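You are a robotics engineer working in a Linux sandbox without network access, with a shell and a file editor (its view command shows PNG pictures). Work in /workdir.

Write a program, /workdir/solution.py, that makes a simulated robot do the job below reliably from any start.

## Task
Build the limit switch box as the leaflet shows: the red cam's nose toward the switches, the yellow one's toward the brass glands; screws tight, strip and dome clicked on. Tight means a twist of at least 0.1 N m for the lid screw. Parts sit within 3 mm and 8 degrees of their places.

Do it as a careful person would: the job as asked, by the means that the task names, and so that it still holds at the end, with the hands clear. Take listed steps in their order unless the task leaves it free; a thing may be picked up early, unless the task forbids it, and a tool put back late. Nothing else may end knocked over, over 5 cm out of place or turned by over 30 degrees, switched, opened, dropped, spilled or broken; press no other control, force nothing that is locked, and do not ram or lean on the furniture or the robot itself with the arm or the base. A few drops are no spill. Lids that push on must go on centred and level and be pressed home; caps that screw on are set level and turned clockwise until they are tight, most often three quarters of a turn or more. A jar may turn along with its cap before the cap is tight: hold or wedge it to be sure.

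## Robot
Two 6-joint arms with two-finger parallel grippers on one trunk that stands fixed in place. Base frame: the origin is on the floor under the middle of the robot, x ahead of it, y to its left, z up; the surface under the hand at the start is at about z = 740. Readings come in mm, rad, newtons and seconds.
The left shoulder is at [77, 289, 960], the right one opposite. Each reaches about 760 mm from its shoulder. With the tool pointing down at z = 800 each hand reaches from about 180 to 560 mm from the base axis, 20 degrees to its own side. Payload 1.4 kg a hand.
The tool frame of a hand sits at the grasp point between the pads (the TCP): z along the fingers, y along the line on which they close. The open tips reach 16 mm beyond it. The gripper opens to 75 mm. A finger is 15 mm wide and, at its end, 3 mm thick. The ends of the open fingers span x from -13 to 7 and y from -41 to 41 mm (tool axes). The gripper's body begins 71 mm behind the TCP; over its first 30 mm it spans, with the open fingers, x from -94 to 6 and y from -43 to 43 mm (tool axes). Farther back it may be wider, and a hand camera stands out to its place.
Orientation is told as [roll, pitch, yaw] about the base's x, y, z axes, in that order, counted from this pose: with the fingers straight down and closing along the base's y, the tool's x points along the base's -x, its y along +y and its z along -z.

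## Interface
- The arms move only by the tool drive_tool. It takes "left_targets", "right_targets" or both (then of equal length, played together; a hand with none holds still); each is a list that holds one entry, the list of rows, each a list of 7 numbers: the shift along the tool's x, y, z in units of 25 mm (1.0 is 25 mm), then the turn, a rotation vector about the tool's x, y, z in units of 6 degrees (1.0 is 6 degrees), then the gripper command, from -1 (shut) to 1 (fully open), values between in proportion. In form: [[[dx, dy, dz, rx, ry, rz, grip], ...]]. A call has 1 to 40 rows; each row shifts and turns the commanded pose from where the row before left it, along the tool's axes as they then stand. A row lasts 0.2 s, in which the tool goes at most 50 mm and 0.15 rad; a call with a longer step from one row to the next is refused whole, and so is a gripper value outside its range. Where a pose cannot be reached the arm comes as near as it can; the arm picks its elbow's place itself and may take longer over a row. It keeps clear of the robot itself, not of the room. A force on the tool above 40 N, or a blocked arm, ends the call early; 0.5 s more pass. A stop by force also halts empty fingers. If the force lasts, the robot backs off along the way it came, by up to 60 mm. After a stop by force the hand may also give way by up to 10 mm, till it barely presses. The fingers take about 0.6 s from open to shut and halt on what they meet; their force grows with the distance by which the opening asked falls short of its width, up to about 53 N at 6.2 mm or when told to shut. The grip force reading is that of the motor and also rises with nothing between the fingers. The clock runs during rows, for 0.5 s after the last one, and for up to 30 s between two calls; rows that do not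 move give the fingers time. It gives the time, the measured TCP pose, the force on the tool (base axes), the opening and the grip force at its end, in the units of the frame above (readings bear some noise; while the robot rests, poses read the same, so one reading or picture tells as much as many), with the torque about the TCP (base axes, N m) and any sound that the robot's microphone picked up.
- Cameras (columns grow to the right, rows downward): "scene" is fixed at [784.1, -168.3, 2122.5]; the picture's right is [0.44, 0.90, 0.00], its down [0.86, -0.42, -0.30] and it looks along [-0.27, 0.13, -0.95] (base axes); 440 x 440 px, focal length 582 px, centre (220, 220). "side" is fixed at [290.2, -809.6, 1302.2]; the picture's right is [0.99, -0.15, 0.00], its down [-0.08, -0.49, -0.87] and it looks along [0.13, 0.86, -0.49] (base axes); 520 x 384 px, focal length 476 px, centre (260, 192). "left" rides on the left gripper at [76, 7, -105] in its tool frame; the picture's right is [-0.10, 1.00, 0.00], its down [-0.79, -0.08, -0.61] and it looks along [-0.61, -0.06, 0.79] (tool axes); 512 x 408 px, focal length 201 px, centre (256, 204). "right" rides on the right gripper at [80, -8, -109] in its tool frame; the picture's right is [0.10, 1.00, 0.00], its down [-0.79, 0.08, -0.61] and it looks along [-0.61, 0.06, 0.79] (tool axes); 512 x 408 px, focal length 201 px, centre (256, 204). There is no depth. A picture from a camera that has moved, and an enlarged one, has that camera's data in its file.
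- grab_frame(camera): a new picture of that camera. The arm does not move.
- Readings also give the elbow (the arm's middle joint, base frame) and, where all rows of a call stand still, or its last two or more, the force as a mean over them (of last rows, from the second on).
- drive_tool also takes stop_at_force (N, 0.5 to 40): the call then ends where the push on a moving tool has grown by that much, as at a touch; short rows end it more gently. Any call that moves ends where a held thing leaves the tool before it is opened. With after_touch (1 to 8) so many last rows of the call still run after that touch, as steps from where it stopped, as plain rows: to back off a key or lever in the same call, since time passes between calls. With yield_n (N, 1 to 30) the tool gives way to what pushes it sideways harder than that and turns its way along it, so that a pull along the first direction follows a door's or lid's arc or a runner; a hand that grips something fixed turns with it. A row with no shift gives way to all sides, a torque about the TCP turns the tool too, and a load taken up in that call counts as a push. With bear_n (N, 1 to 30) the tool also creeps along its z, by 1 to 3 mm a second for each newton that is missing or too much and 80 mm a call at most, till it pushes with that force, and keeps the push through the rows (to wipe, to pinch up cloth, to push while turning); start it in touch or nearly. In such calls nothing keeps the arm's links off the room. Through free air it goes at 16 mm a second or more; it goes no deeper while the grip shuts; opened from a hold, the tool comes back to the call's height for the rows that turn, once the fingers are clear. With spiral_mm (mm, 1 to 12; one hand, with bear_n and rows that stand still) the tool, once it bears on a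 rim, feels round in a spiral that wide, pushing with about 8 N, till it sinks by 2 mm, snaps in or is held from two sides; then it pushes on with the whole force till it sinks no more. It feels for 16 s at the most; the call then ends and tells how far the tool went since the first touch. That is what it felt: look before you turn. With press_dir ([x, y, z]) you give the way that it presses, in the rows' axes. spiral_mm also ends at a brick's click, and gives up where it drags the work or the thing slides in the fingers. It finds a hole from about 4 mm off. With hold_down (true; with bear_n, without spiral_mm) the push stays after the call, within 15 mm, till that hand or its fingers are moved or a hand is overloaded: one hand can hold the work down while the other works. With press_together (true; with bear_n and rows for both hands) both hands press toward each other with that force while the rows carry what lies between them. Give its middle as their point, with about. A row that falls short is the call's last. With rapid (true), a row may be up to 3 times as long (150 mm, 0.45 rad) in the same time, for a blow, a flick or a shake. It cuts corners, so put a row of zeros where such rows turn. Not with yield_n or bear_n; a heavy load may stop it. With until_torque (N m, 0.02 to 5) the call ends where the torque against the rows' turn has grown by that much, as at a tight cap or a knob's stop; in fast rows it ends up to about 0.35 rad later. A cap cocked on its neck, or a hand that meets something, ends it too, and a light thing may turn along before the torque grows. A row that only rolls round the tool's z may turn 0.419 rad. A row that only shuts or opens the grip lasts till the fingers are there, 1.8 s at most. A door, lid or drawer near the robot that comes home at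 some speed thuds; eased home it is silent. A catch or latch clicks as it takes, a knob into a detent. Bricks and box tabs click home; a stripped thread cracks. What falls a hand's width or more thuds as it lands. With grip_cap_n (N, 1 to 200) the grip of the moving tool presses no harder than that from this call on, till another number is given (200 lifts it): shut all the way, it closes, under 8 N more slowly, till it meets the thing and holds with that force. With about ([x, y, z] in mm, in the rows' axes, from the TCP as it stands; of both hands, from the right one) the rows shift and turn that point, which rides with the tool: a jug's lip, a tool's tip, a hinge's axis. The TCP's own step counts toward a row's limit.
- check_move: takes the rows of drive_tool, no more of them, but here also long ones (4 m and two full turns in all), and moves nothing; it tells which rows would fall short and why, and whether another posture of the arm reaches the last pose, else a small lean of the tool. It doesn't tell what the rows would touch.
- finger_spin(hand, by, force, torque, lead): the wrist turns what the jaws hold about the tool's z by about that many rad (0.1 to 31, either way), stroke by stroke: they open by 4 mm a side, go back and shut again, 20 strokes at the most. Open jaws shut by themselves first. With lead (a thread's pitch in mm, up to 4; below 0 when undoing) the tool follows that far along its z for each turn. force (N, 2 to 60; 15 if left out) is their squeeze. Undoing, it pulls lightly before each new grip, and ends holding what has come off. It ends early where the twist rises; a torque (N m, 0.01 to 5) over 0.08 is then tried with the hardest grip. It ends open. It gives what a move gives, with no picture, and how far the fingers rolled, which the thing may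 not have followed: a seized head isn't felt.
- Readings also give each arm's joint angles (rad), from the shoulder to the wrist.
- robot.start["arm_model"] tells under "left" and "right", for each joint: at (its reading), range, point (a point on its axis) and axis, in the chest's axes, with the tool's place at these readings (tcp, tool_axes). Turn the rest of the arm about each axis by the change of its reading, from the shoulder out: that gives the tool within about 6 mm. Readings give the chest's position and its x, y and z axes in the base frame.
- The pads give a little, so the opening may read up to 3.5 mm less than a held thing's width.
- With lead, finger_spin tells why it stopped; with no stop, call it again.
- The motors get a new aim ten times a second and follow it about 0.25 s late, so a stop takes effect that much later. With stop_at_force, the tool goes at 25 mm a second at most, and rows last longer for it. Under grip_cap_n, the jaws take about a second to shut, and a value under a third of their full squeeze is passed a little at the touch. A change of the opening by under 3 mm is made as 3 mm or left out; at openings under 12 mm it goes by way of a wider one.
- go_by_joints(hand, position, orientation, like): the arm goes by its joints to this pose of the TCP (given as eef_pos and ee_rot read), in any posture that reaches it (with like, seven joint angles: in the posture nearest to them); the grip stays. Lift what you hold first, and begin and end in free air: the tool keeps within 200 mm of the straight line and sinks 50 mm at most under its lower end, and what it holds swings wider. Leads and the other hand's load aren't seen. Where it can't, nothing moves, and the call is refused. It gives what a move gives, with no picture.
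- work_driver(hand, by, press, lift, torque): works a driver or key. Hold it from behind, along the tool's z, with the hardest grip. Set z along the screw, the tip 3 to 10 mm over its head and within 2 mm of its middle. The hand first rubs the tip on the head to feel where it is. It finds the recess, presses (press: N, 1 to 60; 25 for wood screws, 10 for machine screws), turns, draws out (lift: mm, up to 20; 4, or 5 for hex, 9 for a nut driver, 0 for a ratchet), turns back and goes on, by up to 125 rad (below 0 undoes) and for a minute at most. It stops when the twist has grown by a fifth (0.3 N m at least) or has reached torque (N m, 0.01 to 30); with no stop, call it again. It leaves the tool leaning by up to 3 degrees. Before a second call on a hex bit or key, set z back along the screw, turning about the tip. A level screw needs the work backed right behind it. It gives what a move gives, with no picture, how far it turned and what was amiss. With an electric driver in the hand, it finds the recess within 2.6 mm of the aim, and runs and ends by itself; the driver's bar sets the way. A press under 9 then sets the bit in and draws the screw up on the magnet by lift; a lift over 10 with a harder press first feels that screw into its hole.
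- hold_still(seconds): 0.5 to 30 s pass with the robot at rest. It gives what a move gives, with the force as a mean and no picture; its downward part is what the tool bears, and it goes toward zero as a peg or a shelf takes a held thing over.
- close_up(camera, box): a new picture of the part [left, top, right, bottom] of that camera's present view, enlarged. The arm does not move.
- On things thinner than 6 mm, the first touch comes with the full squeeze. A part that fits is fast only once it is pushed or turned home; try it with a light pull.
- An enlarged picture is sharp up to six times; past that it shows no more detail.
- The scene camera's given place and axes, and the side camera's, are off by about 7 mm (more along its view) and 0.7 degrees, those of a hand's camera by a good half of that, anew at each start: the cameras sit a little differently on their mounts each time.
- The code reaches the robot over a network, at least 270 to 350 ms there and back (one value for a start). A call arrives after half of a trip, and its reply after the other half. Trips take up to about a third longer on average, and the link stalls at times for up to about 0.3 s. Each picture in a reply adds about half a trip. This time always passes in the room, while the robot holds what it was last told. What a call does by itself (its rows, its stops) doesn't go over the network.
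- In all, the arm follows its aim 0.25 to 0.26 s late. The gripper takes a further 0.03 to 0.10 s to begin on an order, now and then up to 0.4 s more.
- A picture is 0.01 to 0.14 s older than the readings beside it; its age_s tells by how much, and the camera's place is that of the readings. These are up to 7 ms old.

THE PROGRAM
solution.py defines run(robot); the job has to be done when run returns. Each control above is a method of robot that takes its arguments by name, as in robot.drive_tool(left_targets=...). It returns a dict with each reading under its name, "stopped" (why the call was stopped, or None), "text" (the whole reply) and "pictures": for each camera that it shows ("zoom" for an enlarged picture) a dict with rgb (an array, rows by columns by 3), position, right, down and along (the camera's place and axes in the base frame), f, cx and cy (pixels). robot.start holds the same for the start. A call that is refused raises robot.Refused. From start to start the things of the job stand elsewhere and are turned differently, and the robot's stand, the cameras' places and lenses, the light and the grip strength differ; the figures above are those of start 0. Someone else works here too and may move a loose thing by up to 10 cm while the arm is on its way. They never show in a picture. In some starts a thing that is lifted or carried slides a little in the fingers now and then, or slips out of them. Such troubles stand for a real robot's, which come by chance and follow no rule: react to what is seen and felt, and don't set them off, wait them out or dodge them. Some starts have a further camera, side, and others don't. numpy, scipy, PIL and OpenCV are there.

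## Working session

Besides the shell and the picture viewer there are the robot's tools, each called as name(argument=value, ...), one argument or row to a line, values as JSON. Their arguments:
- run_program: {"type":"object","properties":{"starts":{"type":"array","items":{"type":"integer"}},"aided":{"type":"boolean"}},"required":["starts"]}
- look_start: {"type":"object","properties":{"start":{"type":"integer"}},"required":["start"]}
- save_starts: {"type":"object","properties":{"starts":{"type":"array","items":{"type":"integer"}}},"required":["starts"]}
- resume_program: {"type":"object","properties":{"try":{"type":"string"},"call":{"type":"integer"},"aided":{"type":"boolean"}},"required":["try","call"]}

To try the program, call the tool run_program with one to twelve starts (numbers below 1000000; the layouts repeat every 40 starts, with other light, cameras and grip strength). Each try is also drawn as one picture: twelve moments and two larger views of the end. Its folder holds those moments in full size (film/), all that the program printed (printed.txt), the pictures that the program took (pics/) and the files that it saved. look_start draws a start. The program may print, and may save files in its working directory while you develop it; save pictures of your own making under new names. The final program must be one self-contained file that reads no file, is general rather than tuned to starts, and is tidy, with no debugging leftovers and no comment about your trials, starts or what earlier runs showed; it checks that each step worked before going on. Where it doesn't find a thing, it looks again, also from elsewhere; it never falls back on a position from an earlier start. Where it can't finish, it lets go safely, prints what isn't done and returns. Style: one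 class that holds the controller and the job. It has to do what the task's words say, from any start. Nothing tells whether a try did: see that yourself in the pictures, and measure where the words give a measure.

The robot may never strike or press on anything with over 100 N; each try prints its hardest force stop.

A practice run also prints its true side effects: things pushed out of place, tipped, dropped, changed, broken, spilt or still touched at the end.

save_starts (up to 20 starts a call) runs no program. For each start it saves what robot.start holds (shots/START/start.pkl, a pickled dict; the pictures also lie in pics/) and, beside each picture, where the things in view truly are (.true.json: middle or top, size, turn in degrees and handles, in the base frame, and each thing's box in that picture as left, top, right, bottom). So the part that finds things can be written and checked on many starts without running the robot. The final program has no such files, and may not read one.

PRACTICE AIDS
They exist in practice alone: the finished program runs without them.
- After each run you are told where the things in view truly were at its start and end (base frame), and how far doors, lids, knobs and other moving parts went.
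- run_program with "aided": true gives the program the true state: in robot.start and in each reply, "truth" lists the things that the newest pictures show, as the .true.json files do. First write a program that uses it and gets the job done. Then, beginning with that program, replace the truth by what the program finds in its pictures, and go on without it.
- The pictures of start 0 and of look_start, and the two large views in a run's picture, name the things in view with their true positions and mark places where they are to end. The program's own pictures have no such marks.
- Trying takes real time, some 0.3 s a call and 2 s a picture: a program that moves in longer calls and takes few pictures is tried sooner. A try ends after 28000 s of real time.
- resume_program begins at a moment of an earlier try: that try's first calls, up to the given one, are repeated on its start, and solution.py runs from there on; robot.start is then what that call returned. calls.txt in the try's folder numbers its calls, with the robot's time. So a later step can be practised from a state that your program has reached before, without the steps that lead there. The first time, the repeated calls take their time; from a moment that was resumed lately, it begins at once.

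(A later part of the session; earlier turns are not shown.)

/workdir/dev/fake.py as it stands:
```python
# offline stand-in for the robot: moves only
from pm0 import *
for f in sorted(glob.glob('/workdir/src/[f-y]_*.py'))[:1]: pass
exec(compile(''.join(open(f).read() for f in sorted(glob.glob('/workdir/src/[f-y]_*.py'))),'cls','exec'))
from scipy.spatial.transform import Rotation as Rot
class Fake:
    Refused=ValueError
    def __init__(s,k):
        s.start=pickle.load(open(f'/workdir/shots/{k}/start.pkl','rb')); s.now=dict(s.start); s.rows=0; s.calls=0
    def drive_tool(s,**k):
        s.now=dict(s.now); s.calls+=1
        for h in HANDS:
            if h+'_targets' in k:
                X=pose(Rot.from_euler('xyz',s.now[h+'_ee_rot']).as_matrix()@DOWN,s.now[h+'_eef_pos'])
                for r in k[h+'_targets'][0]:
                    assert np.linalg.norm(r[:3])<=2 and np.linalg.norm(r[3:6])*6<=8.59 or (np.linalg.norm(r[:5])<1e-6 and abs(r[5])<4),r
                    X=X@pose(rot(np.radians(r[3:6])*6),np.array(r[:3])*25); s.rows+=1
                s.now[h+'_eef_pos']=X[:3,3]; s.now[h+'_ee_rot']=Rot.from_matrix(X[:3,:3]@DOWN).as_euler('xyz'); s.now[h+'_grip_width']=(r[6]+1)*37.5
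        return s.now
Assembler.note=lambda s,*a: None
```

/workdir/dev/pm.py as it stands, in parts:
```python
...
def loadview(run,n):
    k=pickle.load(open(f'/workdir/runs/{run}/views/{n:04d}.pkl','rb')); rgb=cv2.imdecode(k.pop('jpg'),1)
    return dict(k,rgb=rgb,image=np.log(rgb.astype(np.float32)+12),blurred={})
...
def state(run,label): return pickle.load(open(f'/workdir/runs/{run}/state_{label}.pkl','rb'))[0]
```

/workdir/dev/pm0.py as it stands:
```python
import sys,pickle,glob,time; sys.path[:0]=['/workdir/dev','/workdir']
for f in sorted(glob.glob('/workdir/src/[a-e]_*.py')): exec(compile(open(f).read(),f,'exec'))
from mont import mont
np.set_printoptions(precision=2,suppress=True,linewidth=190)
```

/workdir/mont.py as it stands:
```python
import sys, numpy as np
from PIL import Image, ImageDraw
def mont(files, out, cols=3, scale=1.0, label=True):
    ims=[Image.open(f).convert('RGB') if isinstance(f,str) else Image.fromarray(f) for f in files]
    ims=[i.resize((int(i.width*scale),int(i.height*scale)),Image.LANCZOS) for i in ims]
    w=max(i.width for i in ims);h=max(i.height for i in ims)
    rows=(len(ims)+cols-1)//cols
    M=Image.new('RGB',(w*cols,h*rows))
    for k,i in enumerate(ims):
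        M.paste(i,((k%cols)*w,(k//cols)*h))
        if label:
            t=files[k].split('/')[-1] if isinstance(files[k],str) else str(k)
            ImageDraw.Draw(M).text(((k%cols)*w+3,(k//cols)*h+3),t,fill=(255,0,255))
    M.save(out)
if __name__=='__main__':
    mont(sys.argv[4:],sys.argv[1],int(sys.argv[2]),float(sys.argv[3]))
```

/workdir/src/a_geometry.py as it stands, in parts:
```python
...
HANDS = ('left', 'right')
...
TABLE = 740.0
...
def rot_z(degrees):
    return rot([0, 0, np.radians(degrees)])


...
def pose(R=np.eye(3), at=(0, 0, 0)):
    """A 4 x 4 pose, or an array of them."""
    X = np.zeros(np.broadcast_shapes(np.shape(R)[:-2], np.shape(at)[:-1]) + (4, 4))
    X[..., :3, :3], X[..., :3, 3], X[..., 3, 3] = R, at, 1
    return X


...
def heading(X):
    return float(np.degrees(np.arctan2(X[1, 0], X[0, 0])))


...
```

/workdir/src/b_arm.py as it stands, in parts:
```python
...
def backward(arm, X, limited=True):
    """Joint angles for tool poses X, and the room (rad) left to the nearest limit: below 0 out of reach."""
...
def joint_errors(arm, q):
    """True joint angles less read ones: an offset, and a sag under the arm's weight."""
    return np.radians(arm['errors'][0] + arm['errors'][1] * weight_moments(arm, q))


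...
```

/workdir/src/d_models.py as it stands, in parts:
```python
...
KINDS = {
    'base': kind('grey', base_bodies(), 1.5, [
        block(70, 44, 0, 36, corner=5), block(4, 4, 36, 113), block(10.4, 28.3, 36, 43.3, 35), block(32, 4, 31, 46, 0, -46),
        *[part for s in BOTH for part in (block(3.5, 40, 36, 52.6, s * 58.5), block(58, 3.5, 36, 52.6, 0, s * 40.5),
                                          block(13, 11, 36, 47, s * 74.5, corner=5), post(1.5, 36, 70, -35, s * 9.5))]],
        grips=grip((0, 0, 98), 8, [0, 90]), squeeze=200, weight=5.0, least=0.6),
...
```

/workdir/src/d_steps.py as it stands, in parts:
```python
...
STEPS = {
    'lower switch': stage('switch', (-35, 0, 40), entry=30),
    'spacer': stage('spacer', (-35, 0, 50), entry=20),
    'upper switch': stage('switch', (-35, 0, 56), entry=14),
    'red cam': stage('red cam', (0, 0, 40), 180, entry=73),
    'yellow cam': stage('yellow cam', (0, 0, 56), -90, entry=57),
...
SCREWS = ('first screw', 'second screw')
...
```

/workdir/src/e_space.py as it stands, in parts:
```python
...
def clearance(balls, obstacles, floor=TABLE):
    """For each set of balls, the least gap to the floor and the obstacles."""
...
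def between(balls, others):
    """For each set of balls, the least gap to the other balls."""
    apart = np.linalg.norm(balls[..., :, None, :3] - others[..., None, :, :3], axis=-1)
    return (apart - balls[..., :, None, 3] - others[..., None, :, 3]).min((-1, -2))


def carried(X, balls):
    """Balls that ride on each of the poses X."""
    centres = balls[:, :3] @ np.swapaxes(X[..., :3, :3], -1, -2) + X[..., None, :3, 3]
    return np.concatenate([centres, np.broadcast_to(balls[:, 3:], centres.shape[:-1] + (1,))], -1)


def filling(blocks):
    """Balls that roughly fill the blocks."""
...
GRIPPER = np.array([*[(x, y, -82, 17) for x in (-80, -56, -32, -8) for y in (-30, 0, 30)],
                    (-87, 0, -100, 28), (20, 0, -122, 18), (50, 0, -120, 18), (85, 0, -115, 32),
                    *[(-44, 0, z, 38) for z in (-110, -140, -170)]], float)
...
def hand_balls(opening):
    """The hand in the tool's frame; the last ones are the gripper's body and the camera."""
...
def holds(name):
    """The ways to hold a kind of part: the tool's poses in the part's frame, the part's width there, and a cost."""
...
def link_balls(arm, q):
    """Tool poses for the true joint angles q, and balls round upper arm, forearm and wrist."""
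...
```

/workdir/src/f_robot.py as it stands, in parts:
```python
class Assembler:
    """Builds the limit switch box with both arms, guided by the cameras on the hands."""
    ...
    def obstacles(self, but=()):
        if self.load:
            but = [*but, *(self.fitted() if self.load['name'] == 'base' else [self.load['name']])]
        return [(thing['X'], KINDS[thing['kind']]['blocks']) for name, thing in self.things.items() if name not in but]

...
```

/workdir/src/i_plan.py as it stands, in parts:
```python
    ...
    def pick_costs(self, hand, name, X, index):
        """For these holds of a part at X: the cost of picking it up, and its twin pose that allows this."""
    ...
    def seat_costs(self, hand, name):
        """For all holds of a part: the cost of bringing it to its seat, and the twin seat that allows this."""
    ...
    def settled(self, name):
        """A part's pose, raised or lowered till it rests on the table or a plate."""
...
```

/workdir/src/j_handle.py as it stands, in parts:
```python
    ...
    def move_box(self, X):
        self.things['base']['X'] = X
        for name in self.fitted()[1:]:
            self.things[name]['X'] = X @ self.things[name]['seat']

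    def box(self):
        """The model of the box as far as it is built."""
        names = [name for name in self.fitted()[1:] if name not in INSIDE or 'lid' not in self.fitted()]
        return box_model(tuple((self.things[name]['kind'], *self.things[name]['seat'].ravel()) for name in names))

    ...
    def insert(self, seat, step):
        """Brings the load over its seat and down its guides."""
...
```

View /tmp/v.png

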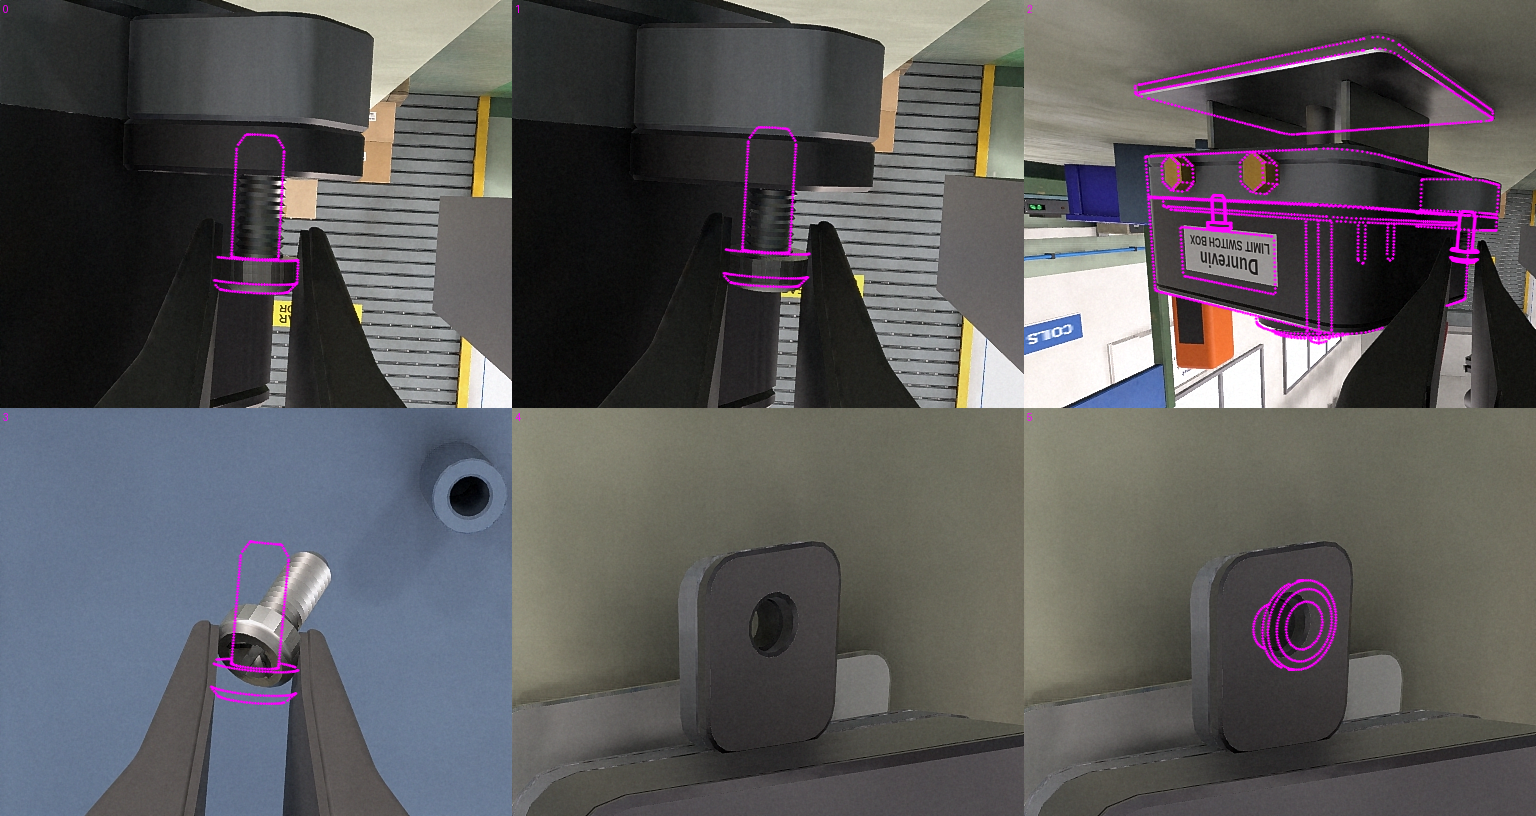

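```bash
cd /workdir; grep -h "CONFIRM" runs/0[123]*/log.txt | sed 's/.*CONFIRM //; s/  */ /g' | sort | cut -c1-80; grep -h SITE runs/031_start{17,5,22}/log.txt | cut -c1-120; sed -n 1,136p src/e_tfind.py | grep -n "def judge" ; sed -n '/^def judge/,/^def identify/p' src/e_tfind.py; cat dev/t_plan.py
```

```text
first screw 0.62 [-0.26 -0.31 0.28 -1.12 0.35 -0.25]
first screw 1.09 [-0.14 -0.16 0.37 -0.28 -0.91 0.11]
lid 0.84 [ 0.39 0.34 -0.49 0.19 -0.15 -0.01]
lid 1.09 [ 0.12 0.41 -1.66 -0.09 0.06 0.09]
lower switch 0.31 [-1.8 0.69 -1.23 -1.58 3.4 -0.09]
lower switch 1.03 [-0.06 0.03 -0.07 -0.25 -0.43 -0.06]
lower switch 1.16 [ 0.15 -0.01 0.58 0.04 0.39 -0.18]
lower switch 1.24 [ 0.25 -0.31 -0.08 -0.02 -0.24 0.11]
red cam 1.08 [ 0.3 0.08 -0.17 -0.02 -0.06 -0.09]
red cam 1.12 [ 0.15 -0.19 0.34 0.12 0.27 -0.49]
red cam 1.15 [ 0.43 -0.11 0.18 0.09 -0.36 -0.66]
second screw 0.56 [-0.18 -0.85 0.81 1.56 0.42 -0.22]
second screw 0.56 [-0.26 0.15 -0.02 -0.33 -0.02 0.23]
spacer 0.44 [-0.65 -0.46 -2.51 -1.06 -0.8 -0.45]
spacer 1.08 [ 0.74 0.23 0.92 -0.65 0.84 -0.27]
spacer 1.09 [-0.77 -0.04 0.65 -0.46 -0.67 -0.22]
spacer 1.15 [ 0.09 -0.12 0.61 0.89 -0.08 0.01]
strip 0.43 [-1.97 -0.98 -1.21 4.15 0.36 1.45]
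strip 0.49 [ 1.28 -0.99 -0.18 -1.33 -3.88 -2.62]
strip 0.53 [-2.65 -0.29 -1.14 -1.03 1.6 -0.12]
strip 1.13 [ 0.05 -0.06 0.56 -0.02 -0.54 0.36]
strip 1.15 [-0.1 -0.17 0.82 0.06 -1.01 0.5 ]
upper switch 0.69 [-1.31 0.81 -0.42 1.39 -4.19 0.09]
upper switch 1.22 [ 0.16 -0.37 0.85 0.1 -0.08 -0.18]
upper switch 1.23 [-0.39 -0.23 -0.14 0.15 -0.38 -0.22]
yellow cam 1.16 [0.5 0.1 0.77 0.39 0.01 0.17]
yellow cam 1.17 [-0.38 0.68 1.01 -0.01 -0.06 -0.76]
yellow cam 1.22 [ 0.28 0.41 0.21 0.46 -0.21 -2.73]
[167 358s cpu32] SITE 12.32 0.94 [379.18 -61.15] -90.85 [330. -60.] 25.0
[193 421s cpu33] SITE 0.92 inf [330.07 -58.72] 25.51 [330.07 -58.72] 25.51
[490 999s cpu74] SITE 0.88 inf [330.61 -61.21] 25.48 [330.61 -61.21] 25.48
[171 391s cpu32] SITE 20.91 1.88 [ 499.7  -158.54] -49.07 [ 390. -100.] 25.0
[196 449s cpu33] SITE 1.86 inf [389.65 -98.39] 24.79 [389.65 -98.39] 24.79
[170 402s cpu30] SITE 14.55 0.21 [470.23  26.57] -86.98 [350.  20.] -155.0
[196 463s cpu31] SITE 0.05 inf [346.75  20.36] -155.08 [346.75  20.36] -155.08
[447 896s cpu52] SITE 0.05 inf [346.99  22.17] -154.73 [346.99  22.17] -154.73
49:def judge(name, X, views):
def judge(name, X, views):
    """How well a pose fits the views.

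    First its quality, about 1 for a good fit: the share of its edges and colours that are found.
    Then its evidence, for choosing between poses of one thing: how much of the pictures it explains.
    """
    model, marks = model_of(name), []
    for view in views:
        match = match_edges(model, X, view, 3 * model['fine'], 250)
        if match:
            points = apply(X, model['point'][match['index']])
            found = edge_errors(match, points, 1.5 * model['fine'])[3]
            along = model['tangent'][match['index']] @ X[:3, :3].T
            length = match['weight'] * np.linalg.norm(cross(along, unit(points - view['camera'][:3, 3])), axis=1)
            length *= model['spacing'] * match['stride'] / (10 * model['radius'])
            shown = in_sight(view, apply(X, model['point'][::len(model['point']) // 60])).mean()
            colours = 0.3 * colour_match(model, X, view)
            marks.append((found @ length / length.sum() + colours, (found - 0.4) @ length + colours * shown, shown))
    if not marks:
        return 0.0, -1.0
    quality, evidence, shown = np.array(marks).T
    return quality @ shown / (shown.sum() + 1e-6) * min(1.0, 0.4 + shown.max()), evidence.sum() / len(views)


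def recognise(name, view, place, reach):
    """The best fit in one view of a thing that lies about this place: its evidence and pose."""
    model, best = model_of(name), (-1.0, None)
    small = model['radius'] < SMALL
    for number, rest in enumerate(KINDS[name]['rests']):
        round_ = len(KINDS[name]['twins']) > 4 and abs(rest[2, 2]) > 0.99
        guesses = [resting(name, rot_z(turn) @ rest, place) for turn in range(0, 1 if round_ else 360, 15 if small else 10)]
        level = apply(guesses[0], model['middle'])[2]
        for X in search(model, guesses, view, reach, 3 if small else 6):
            R = rot_z(heading(X @ pose(rest.T))) @ rest
            X = resting(name, R, on_level(view, project(view, apply(X, model['middle'])), level))
            prior = X, firmness([30, 30, 6], [12, 12, 30] if small else [2, 2, 20])
            X = fit_pose(model, X, [view], 0.2 * model['radius'], 2 * model['fine'], prior, 150)[0]
            best = max(best, (judge(name, X, [view])[1] - 0.04 * (number > 0), X), key=lambda fit: fit[0])
    return best


def sweep(name, views, taken):
    """Finds a large flat thing that stands about square to the robot: its colour ends at its outline."""
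    rim, pitch = shape(KINDS[name]['bodies'][:1], 20)['point'], 8
    inward = 14 * unit(rim.mean(0) - rim)
    grid = np.stack(np.meshgrid(np.arange(100.0, 1050, pitch), np.arange(-750.0, 750, pitch), TABLE), -1)[:, :, 0]
    likes = [cv2.GaussianBlur(likeness(view, KINDS[name]['colour']), (0, 0), 2) - 0.5 for view in views]
    free = ~taken(grid.reshape(-1, 3) + 4 * UP).reshape(grid.shape[:2])

    @functools.cache
    def mosaic(height):
        seen = np.array([cv2.remap(like, project(view, grid + height * UP).astype(np.float32), None, cv2.INTER_LINEAR)
                         for like, view in zip(likes, views)])
        return seen.sum(0) / np.maximum((seen != 0).sum(0), 1)

    def total(points):
        return sum(np.roll(mosaic(10 * round(z / 10)), (-round(y / pitch), -round(x / pitch)), (0, 1)) for x, y, z in points)

    turns = [rot_z(turn) for turn in range(-24, 25, 4)]
    scores = np.array([(total((rim + inward) @ R.T) - total((rim - inward) @ R.T)) * free for R in turns]) / len(rim)
    turn, row, column = np.unravel_index(scores.argmax(), scores.shape)
    X = pose(turns[turn], grid[row, column])
    return scores.max(), fit_pose(model_of(name), X, views, 12, 2, (X, firmness([10, 10, 1], [0.3, 0.3, 3])), 150)[0]


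def track(model, X, firm, view, reach):
    """Finds a thing anew in a view, within reach mm of where it was. Returns its pose, score and firmness."""
    guesses = [X] + search(model, [X], view, reach, 1)
    X, score, H = best_fit(model, guesses, [view], min(reach, 0.2 * model['radius']), model['fine'], (X, firm), 4)
    return X, score, firm + H / 4


def identify(name, X, views):
import sys; sys.path.insert(0,'/workdir/dev')
from pm import *
from fake import Assembler, Fake
for run in sys.argv[1:]:
    s=int(run[9:]); a=Assembler(Fake(s%40)); S=state(run,'survey'); a.__dict__.update(S); out=''
    for n in STEPS:
        if n not in a.things: continue
        out+=f' |{n}:'; t0=time.time()
        for k in range(4):
            try: p=a.plan(n)
            except RuntimeError as e: out+=' NONE'; break
            if 'seat' in p: T=p['seat']@p['tool']; out+=f" {p['hand'][0]} {p['cost']:.1f} w{p['width']:.0f} t{angle(T[:3,2],-UP)*np.sign(T[2,0]):.0f}"; break
            out+=f" {p['hand'][0]}-put({p['cost']:.0f})"; Y=p['put']; K=KINDS[STEPS[n]['kind']]
            R=min((swing(Y[:3,:3]@tw[:3,:3]@r[2],UP) for r in K['rests'] for tw in K['twins']),key=lambda R:np.linalg.norm(rotvec(R)))
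            a.things[n]['X']=pose(R@Y[:3,:3],Y[:3,3])
        if time.time()-t0>4: out+=f' {time.time()-t0:.0f}s'
        a.things[n]['X']=a.things['base']['X']@STEPS[n]['seat']
    print(s,out)
```

```bash
cd /workdir/dev; export OMP_NUM_THREADS=1 OPENBLAS_NUM_THREADS=1; sed -n '/^def state/,/^def /p' pm.py | head -8; cat > /tmp/t2.py <<'E'
import sys; sys.path.insert(0,'/workdir/dev')
from pm import *
from fake import Assembler, Fake
import fake
for run in ('031_start22','031_start17'):
  a=Assembler(Fake(int(run[9:]))); a.__dict__.update(state(run,'lid'))
  for k,t in a.things.items(): print(k,t['X'][:3,3].round(),round(heading(t['X'])),end='; ')
  tools,widths,costs=holds('screw')
  ang=np.degrees(np.arctan2(tools[:,2,0],-tools[:,2,2])).round()
  for n in SCREWS:
    for h in HANDS:
        c=a.seat_costs(h,n)[0]+costs; p=a.pick_costs(h,n,a.settled(n),slice(None))[0]
        print('\n',n,h,'seat',{int(t):round(float(c[ang==t].min()),1) for t in np.unique(ang) if np.isfinite(c[ang==t].min())})
        print('   pick',{int(t):round(float(p[ang==t].min()),1) for t in np.unique(ang) if np.isfinite(p[ang==t].min())},end='')
  print()
E
python3 /tmp/t2.py
```

```text
def state(run,label): return pickle.load(open(f'/workdir/runs/{run}/state_{label}.pkl','rb'))[0]
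base [348.  22. 741.] -155; leaflet [ 592. -142.  739.] 6; stand [480. 213. 737.] -175; driver [480. 213. 743.] -175; rib plate [326. 203. 733.] 5; tube plate [ 425. -303.  737.] 5; dome [ 345. -479.  736.] 9; drum [ 368. -369.  746.] 128; first screw [ 515. -171.  743.] -163; second screw [ 560. -390.  740.] -26; lower switch [380.  36. 781.] -155; spacer [380.  36. 791.] 25; upper switch [380.  36. 797.] -155; red cam [348.  22. 781.] 25; yellow cam [348.  21. 797.] 115; strip [317.   7. 781.] 25; lid [348.  22. 789.] -155; 
 first screw left seat {-15: 0.9, 0: 0.6, 15: 1.0, 30: 1.8}
   pick {}
 first screw right seat {-60: 7.6, -45: 4.4, 0: 1.5, 15: 1.1}
   pick {45: 1.7, 60: 1.4, 75: 1.3}
 second screw left seat {-15: 0.9, 0: 0.6, 15: 1.0}
   pick {}
 second screw right seat {-15: 1.4}
   pick {-120: 2.2, -105: 1.9}
base [330. -60. 741.] 26; leaflet [649. -85. 736.] -13; stand [555. 164. 738.] -2; driver [555. 164. 744.] -2; rib plate [403. 171. 735.] -1; tube plate [ 441. -342.  736.] -2; dome [ 256. -371.  739.] -111; drum [ 538. -149.  738.] 32; first screw [444. -17. 742.] 15; second screw [ 494. -197.  740.] -20; lower switch [299. -75. 781.] 26; spacer [299. -75. 791.] 26; upper switch [299. -75. 797.] 26; red cam [330. -60. 781.] -154; yellow cam [330. -60. 797.] -64; strip [362. -45. 781.] 26; lid [330. -60. 789.] 26; 
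 first screw left seat {-60: 6.8, -45: 3.9, -15: 1.0, 0: 0.9, 15: 1.1, 30: 1.4, 45: 1.8}
   pick {-75: 2.3}
 first screw right seat {-15: 0.9, 0: 0.7, 15: 1.9}
   pick {}
 second screw left seat {-15: 1.0, 0: 0.6}
   pick {}
 second screw right seat {-60: 7.7, -45: 4.4, 45: 3.9}
   pick {-120: 3.2, -105: 1.9, -90: 1.6, -75: 1.3, -60: 1.8, 45: 1.9, 60: 1.6, 75: 1.3, 90: 1.7}
```

```bash
cd /workdir/dev; export OMP_NUM_THREADS=1 OPENBLAS_NUM_THREADS=1; cat > /tmp/t3.py <<'E'
import sys; sys.path.insert(0,'/workdir/dev')
from pm import *
from fake import Assembler, Fake
run='031_start22'
a=Assembler(Fake(int(run[9:]))); a.__dict__.update(state(run,'lid'))
for h in HANDS: a.arms[h]['errors'][0]=0
for k in list(a.things):
    if k not in ('base','lid'): del a.things[k]
tools,widths,costs=holds('screw')
ang=np.degrees(np.arctan2(tools[:,2,0],-tools[:,2,2])).round()
# collision-only yaw ranges
a.move_box(pose(at=[400,0,TABLE])); box=a.things['base']['X']
for op in (18,14):
  for t in (-60,-45,-30,0,15,30,45,60):
    k=np.flatnonzero((ang==t)&(widths==11)); s=''
    for yaw in range(0,181,10):
        at=box@STEPS['first screw']['seat']@pose(rot_z(yaw))@tools[k]
        at=at[np.abs(at[:,:3,1]@at[0,:3,1]-1)<.1]
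        c=clearance(carried(at,hand_balls(op)),a.obstacles()).max(); s+=f'{c:4.0f}'
    print(op,f'{t:4d}',s, np.round(at[0,:3,0],1))
for yaw in (25,50,70,90,110,130,155):
  print('yaw',yaw)
  for x in (300,360,420,480):
    s=''
    for y in (-150,-75,0,75,150):
        a.move_box(pose(rot_z(yaw),[x,y,TABLE]))
        for n in SCREWS:
            c=np.minimum(*[a.seat_costs(h,n)[0]+costs for h in HANDS])
            s+=''.join(ch if c[ang==t].min()<5 else '.' for ch,t in (('3',30),('4',45),('m',-45)))+' '
        s+='| '
    print(x,s)
E
time python3 /tmp/t3.py
```

```text
18  -60    4   4   4   4   3   3   3   2  -3 -10 -12 -13 -16 -17 -18 -18 -21 -20 -31 [-0.5  0.  -0.9]
18  -45    4   4   3   2   2   2   1   0  -4  -5  -8 -11 -12 -12 -12 -12 -19 -22 -20 [-0.7  0.  -0.7]
18  -30    1   0  -1  -2  -3  -3  -3  -3  -3  -5  -7  -7  -7  -7  -7  -7  -7  -5  -3 [-0.9  0.  -0.5]
18    0  -11 -11 -11 -11 -11 -11 -11  -9  -5  -4  -4  -3  -2   0   2   5   5   5   5 [-1.  0.  0.]
18   15  -17 -19 -20 -20 -19 -17 -16 -12 -10  -5  -3  -1   2   3   4   4   4   4   4 [-1.   0.   0.3]
18   30  -30 -30 -30 -27 -25 -23 -20 -16 -11  -8  -4   1   2   2   2   2   2   2   2 [-0.9  0.   0.5]
18   45  -32 -33 -31 -31 -27 -25 -20 -18 -13  -9  -4   1   2   2   2   2   2   2   2 [-0.7  0.   0.7]
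18   60  -43 -43 -37 -30 -29 -27 -22 -19 -15  -8  -1   1   1   1   1   1   1   1   1 [-0.5  0.   0.9]
14  -60    4   4   4   4   4   4   4   4  -2  -8 -12 -12 -14 -16 -17 -18 -21 -20 -31 [-0.5  0.  -0.9]
14  -45    4   4   4   2   2   2   2   2  -3  -4  -6  -9 -11 -12 -12 -12 -19 -22 -20 [-0.7  0.  -0.7]
14  -30    1   0   0  -1  -2  -2  -2  -1  -1  -3  -5  -7  -7  -7  -7  -7  -7  -5  -3 [-0.9  0.  -0.5]
14    0  -11 -11 -11 -11 -11 -11 -10  -7  -4  -3  -2  -1  -0   2   4   5   5   5   5 [-1.  0.  0.]
14   15  -17 -19 -20 -19 -18 -16 -15 -12  -9  -3  -1   1   2   4   4   4   4   4   4 [-1.   0.   0.3]
14   30  -30 -30 -30 -27 -25 -23 -19 -14 -10  -8  -2   2   2   2   2   2   2   2   2 [-0.9  0.   0.5]
14   45  -32 -33 -31 -31 -27 -24 -19 -17 -12  -9  -2   2   2   2   2   2   2   2   2 [-0.7  0.   0.7]
14   60  -43 -43 -37 -30 -29 -27 -22 -19 -14  -6  -1   0   1   1   1   1   0  -0   0 [-0.5  0.   0.9]
yaw 25
300 34m 34m | 34m .4m | 34m ..m | 34m 3.m | 34m 34m | 
360 34m 34m | 34m 34m | 34m 3.m | 34m 34m | 34m 34m | 
420 ... 34m | 34m 34m | 34m 34m | 34m 34m | 34m 34m | 
480 ... 34m | .4. 34m | 34. 34m | 34. 34m | 34. 34m | 
yaw 50
300 34m 34m | 34m 34m | 34m 34m | 34m 34m | 34m 3.m | 
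360 34m 34m | 34m 34m | 34m 34m | 34m 34m | 34m 34m | 
420 34m 34m | 34m 34m | 34m 34m | 34m 34m | 34m 34m | 
480 ..m 34m | .4m 34m | 34m 34m | 34m 34m | 34m 34m | 
yaw 70
300 34m 34m | 34m 34m | 34m 34m | 34m 34m | 34m 34m | 
360 34m 34m | 34m 34m | 34m 34m | 34m 34m | 34m 34m | 
420 34m 34m | 34m 34m | 34m 34m | 34m 34m | 34m 34m | 
480 34m 34m | 34m 34m | 34m 34m | 34m 34m | 34m 34m | 
yaw 90
300 34m 34m | 34m 34m | 34m 34m | 34m 34m | 34m 34m | 
360 34m 34m | 34m 34m | 34m 34m | 34m 34m | 34m 34m | 
420 34m 34m | 34m 34m | 34m 34m | 34m 34m | 34m 34m | 
480 34m 34m | 34m 34m | 34m 34m | 34m 34m | 34m 34m | 
yaw 110
300 34m 34m | 34m 34m | 34m 34m | 34m 34m | 34m 34m | 
360 34m 34m | 34m 34m | 34m 34m | 34m 34m | 34m 34m | 
420 34m 34m | 34m 34m | 34m 34m | 34m 34m | 34m 34m | 
480 34m 34m | 34m 34m | 34m 34m | 34m 34m | 34m 34m | 
yaw 130
300 3.m 34m | 34m 34m | 34m 34m | 34m 34m | 34m 34m | 
360 34m 34m | 34m 34m | 34m 34m | 34m 34m | 34m 34m | 
420 34m 34m | 34m 34m | 34m 34m | 34m 34m | 34m 34m | 
480 34m 34m | 34m 34m | 34m 34m | 34m .4m | 34m ..m | 
yaw 155
300 34m 34m | 3.m 34m | ..m 34m | .4m 34m | 34m 34m | 
360 34m 34m | 34m 34m | 3.m 34m | 34m 34m | 34m 34m | 
420 34m 34m | 34m 34m | 34m 34m | 34m 34m | 34m ... | 
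480 34m 34. | 34m 34. | 34m 34. | 34m .4. | 34m ... | 
real	1m39.651s
user	1m33.481s
sys	0m5.910s
```

```bash
cd /workdir/dev; export OMP_NUM_THREADS=1 OPENBLAS_NUM_THREADS=1; sed -n '/^def base_bodies/,/^def /p' ../src/d_models.py; cat > /tmp/t4.py <<'E'
import sys; sys.path.insert(0,'/workdir/dev')
from pm import *
from fake import Assembler, Fake
for n in (691,746,760,773,787,800):
    v=loadview('031_start17',n); st=v['state']; out=[]
    for true in (1,0):
        B={}
        for h in HANDS:
            arm=st['arms'][h]; q=backward(arm,v['read'] if h==v['hand'] else st['aim'][h])[0]
            X,links=link_balls(arm,q+true*joint_errors(arm,q)); B[h]=np.vstack([carried(X,GRIPPER),links])
            if h=='left': D=carried(X@st['load']['G'],filling(KINDS['driver']['blocks'][:2]))
        d=np.linalg.norm(B['left'][:,None,:3]-B['right'][None,:,:3],axis=-1)-B['left'][:,None,3]-B['right'][None,:,3]
        i,j=np.unravel_index(d.argmin(),d.shape); out.append((round(d.min()),int(i-len(GRIPPER)),int(j-len(GRIPPER)),round(float(between(D,B['right'])))))
    print(n,out, backward(st['arms']['left'],st['aim']['left'])[0], q)
E
python3 /tmp/t4.py; ls ../runs/031_start17/film
```

```text
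def base_bodies():
    body = lambda z: (rect(62.1, 44.1, corner=12.3), z)
    lip = lambda z: (rect(57.5, 39.4, corner=8.4), z)
    hollow = lambda z: (rect(55, 36.9, corner=5.6), z)
    bodies = [prism(rect(70, 40, corner=5), 0.5, 3.5, weight=0.5),
              loft(body(31), body(47.6), lip(47.6), lip(51.3), (rect(55.3, 37.2, corner=7), 52.6),
                   hollow(52.6), hollow(35.7), colour='grey'),
              prism(rect(9.5, 15.8, -33), 35.7, 39), turned((9, 35.7), (9, 39.5), colour='brass'),
              loft((rect(4, 4), 39.5), (rect(4, 4), 109.2), (rect(2.83, 2.83), 113)),
              loft((rect(10.4, 28.3, 35), 35.7), (rect(10.4, 28.3, 35), 43.3), (rect(9, 26.3, 35), 43.3),
                   (rect(7.5, 24.5, 35), 42), (rect(7.5, 24.5, 35), 39))]
    for s in BOTH:
        bodies += [prism(rect(12.75, 11, s * 74.75, corner=5), 36, 47.06), mark(ring(2.86, s * 78), 47.06),
                   turned((1.44, 39), (1.44, 68.5), (0.64, 70), x=-35, y=s * 9.5, n=12),
                   prism(ring(6.5, n=6)[:, ::-1][::-1], 44.1, 49.1, colour='brass', at=pose(rot_x(90), [s * 24, 0, 38.5]))]
    return bodies


def switch_bodies():
691 [(64, -10, -4, 65), (66, -10, -4, 66)] [-0.72  0.31  1.42  0.9  -0.2  -0.22] [ 0.38  0.25  1.98  1.02  0.25 -1.38]
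746 [(40, 9, 3, 50), (39, 9, 3, 54)] [-1.15  0.41  1.27  1.01  0.22  0.43] [ 0.27  0.48  1.93  0.71  0.75 -1.66]
760 [(38, -19, 4, 54), (38, 9, 3, 58)] [-1.14  0.43  1.23  1.01  0.14  0.28] [ 0.25  0.49  1.91  0.74  0.78 -1.62]
773 [(39, 9, 3, 55), (38, 9, 3, 59)] [-1.15  0.43  1.23  1.05  0.21  0.45] [ 0.25  0.5   1.89  0.76  0.75 -1.61]
787 [(36, -19, 4, 52), (38, 9, 3, 56)] [-1.14  0.43  1.23  1.02  0.13  0.28] [ 0.26  0.49  1.93  0.72  0.78 -1.64]
800 [(39, 9, 3, 52), (37, 9, 3, 56)] [-1.15  0.42  1.24  1.03  0.22  0.45] [ 0.26  0.49  1.9   0.76  0.75 -1.61]
00_0s.png
01_55s.png
02_110s.png
03_157s.png
04_256s.png
05_408s.png
06_633s.png
07_837s.png
08_1032s.png
09_1207s.png
10_1486s.png
11_1792s.png
```

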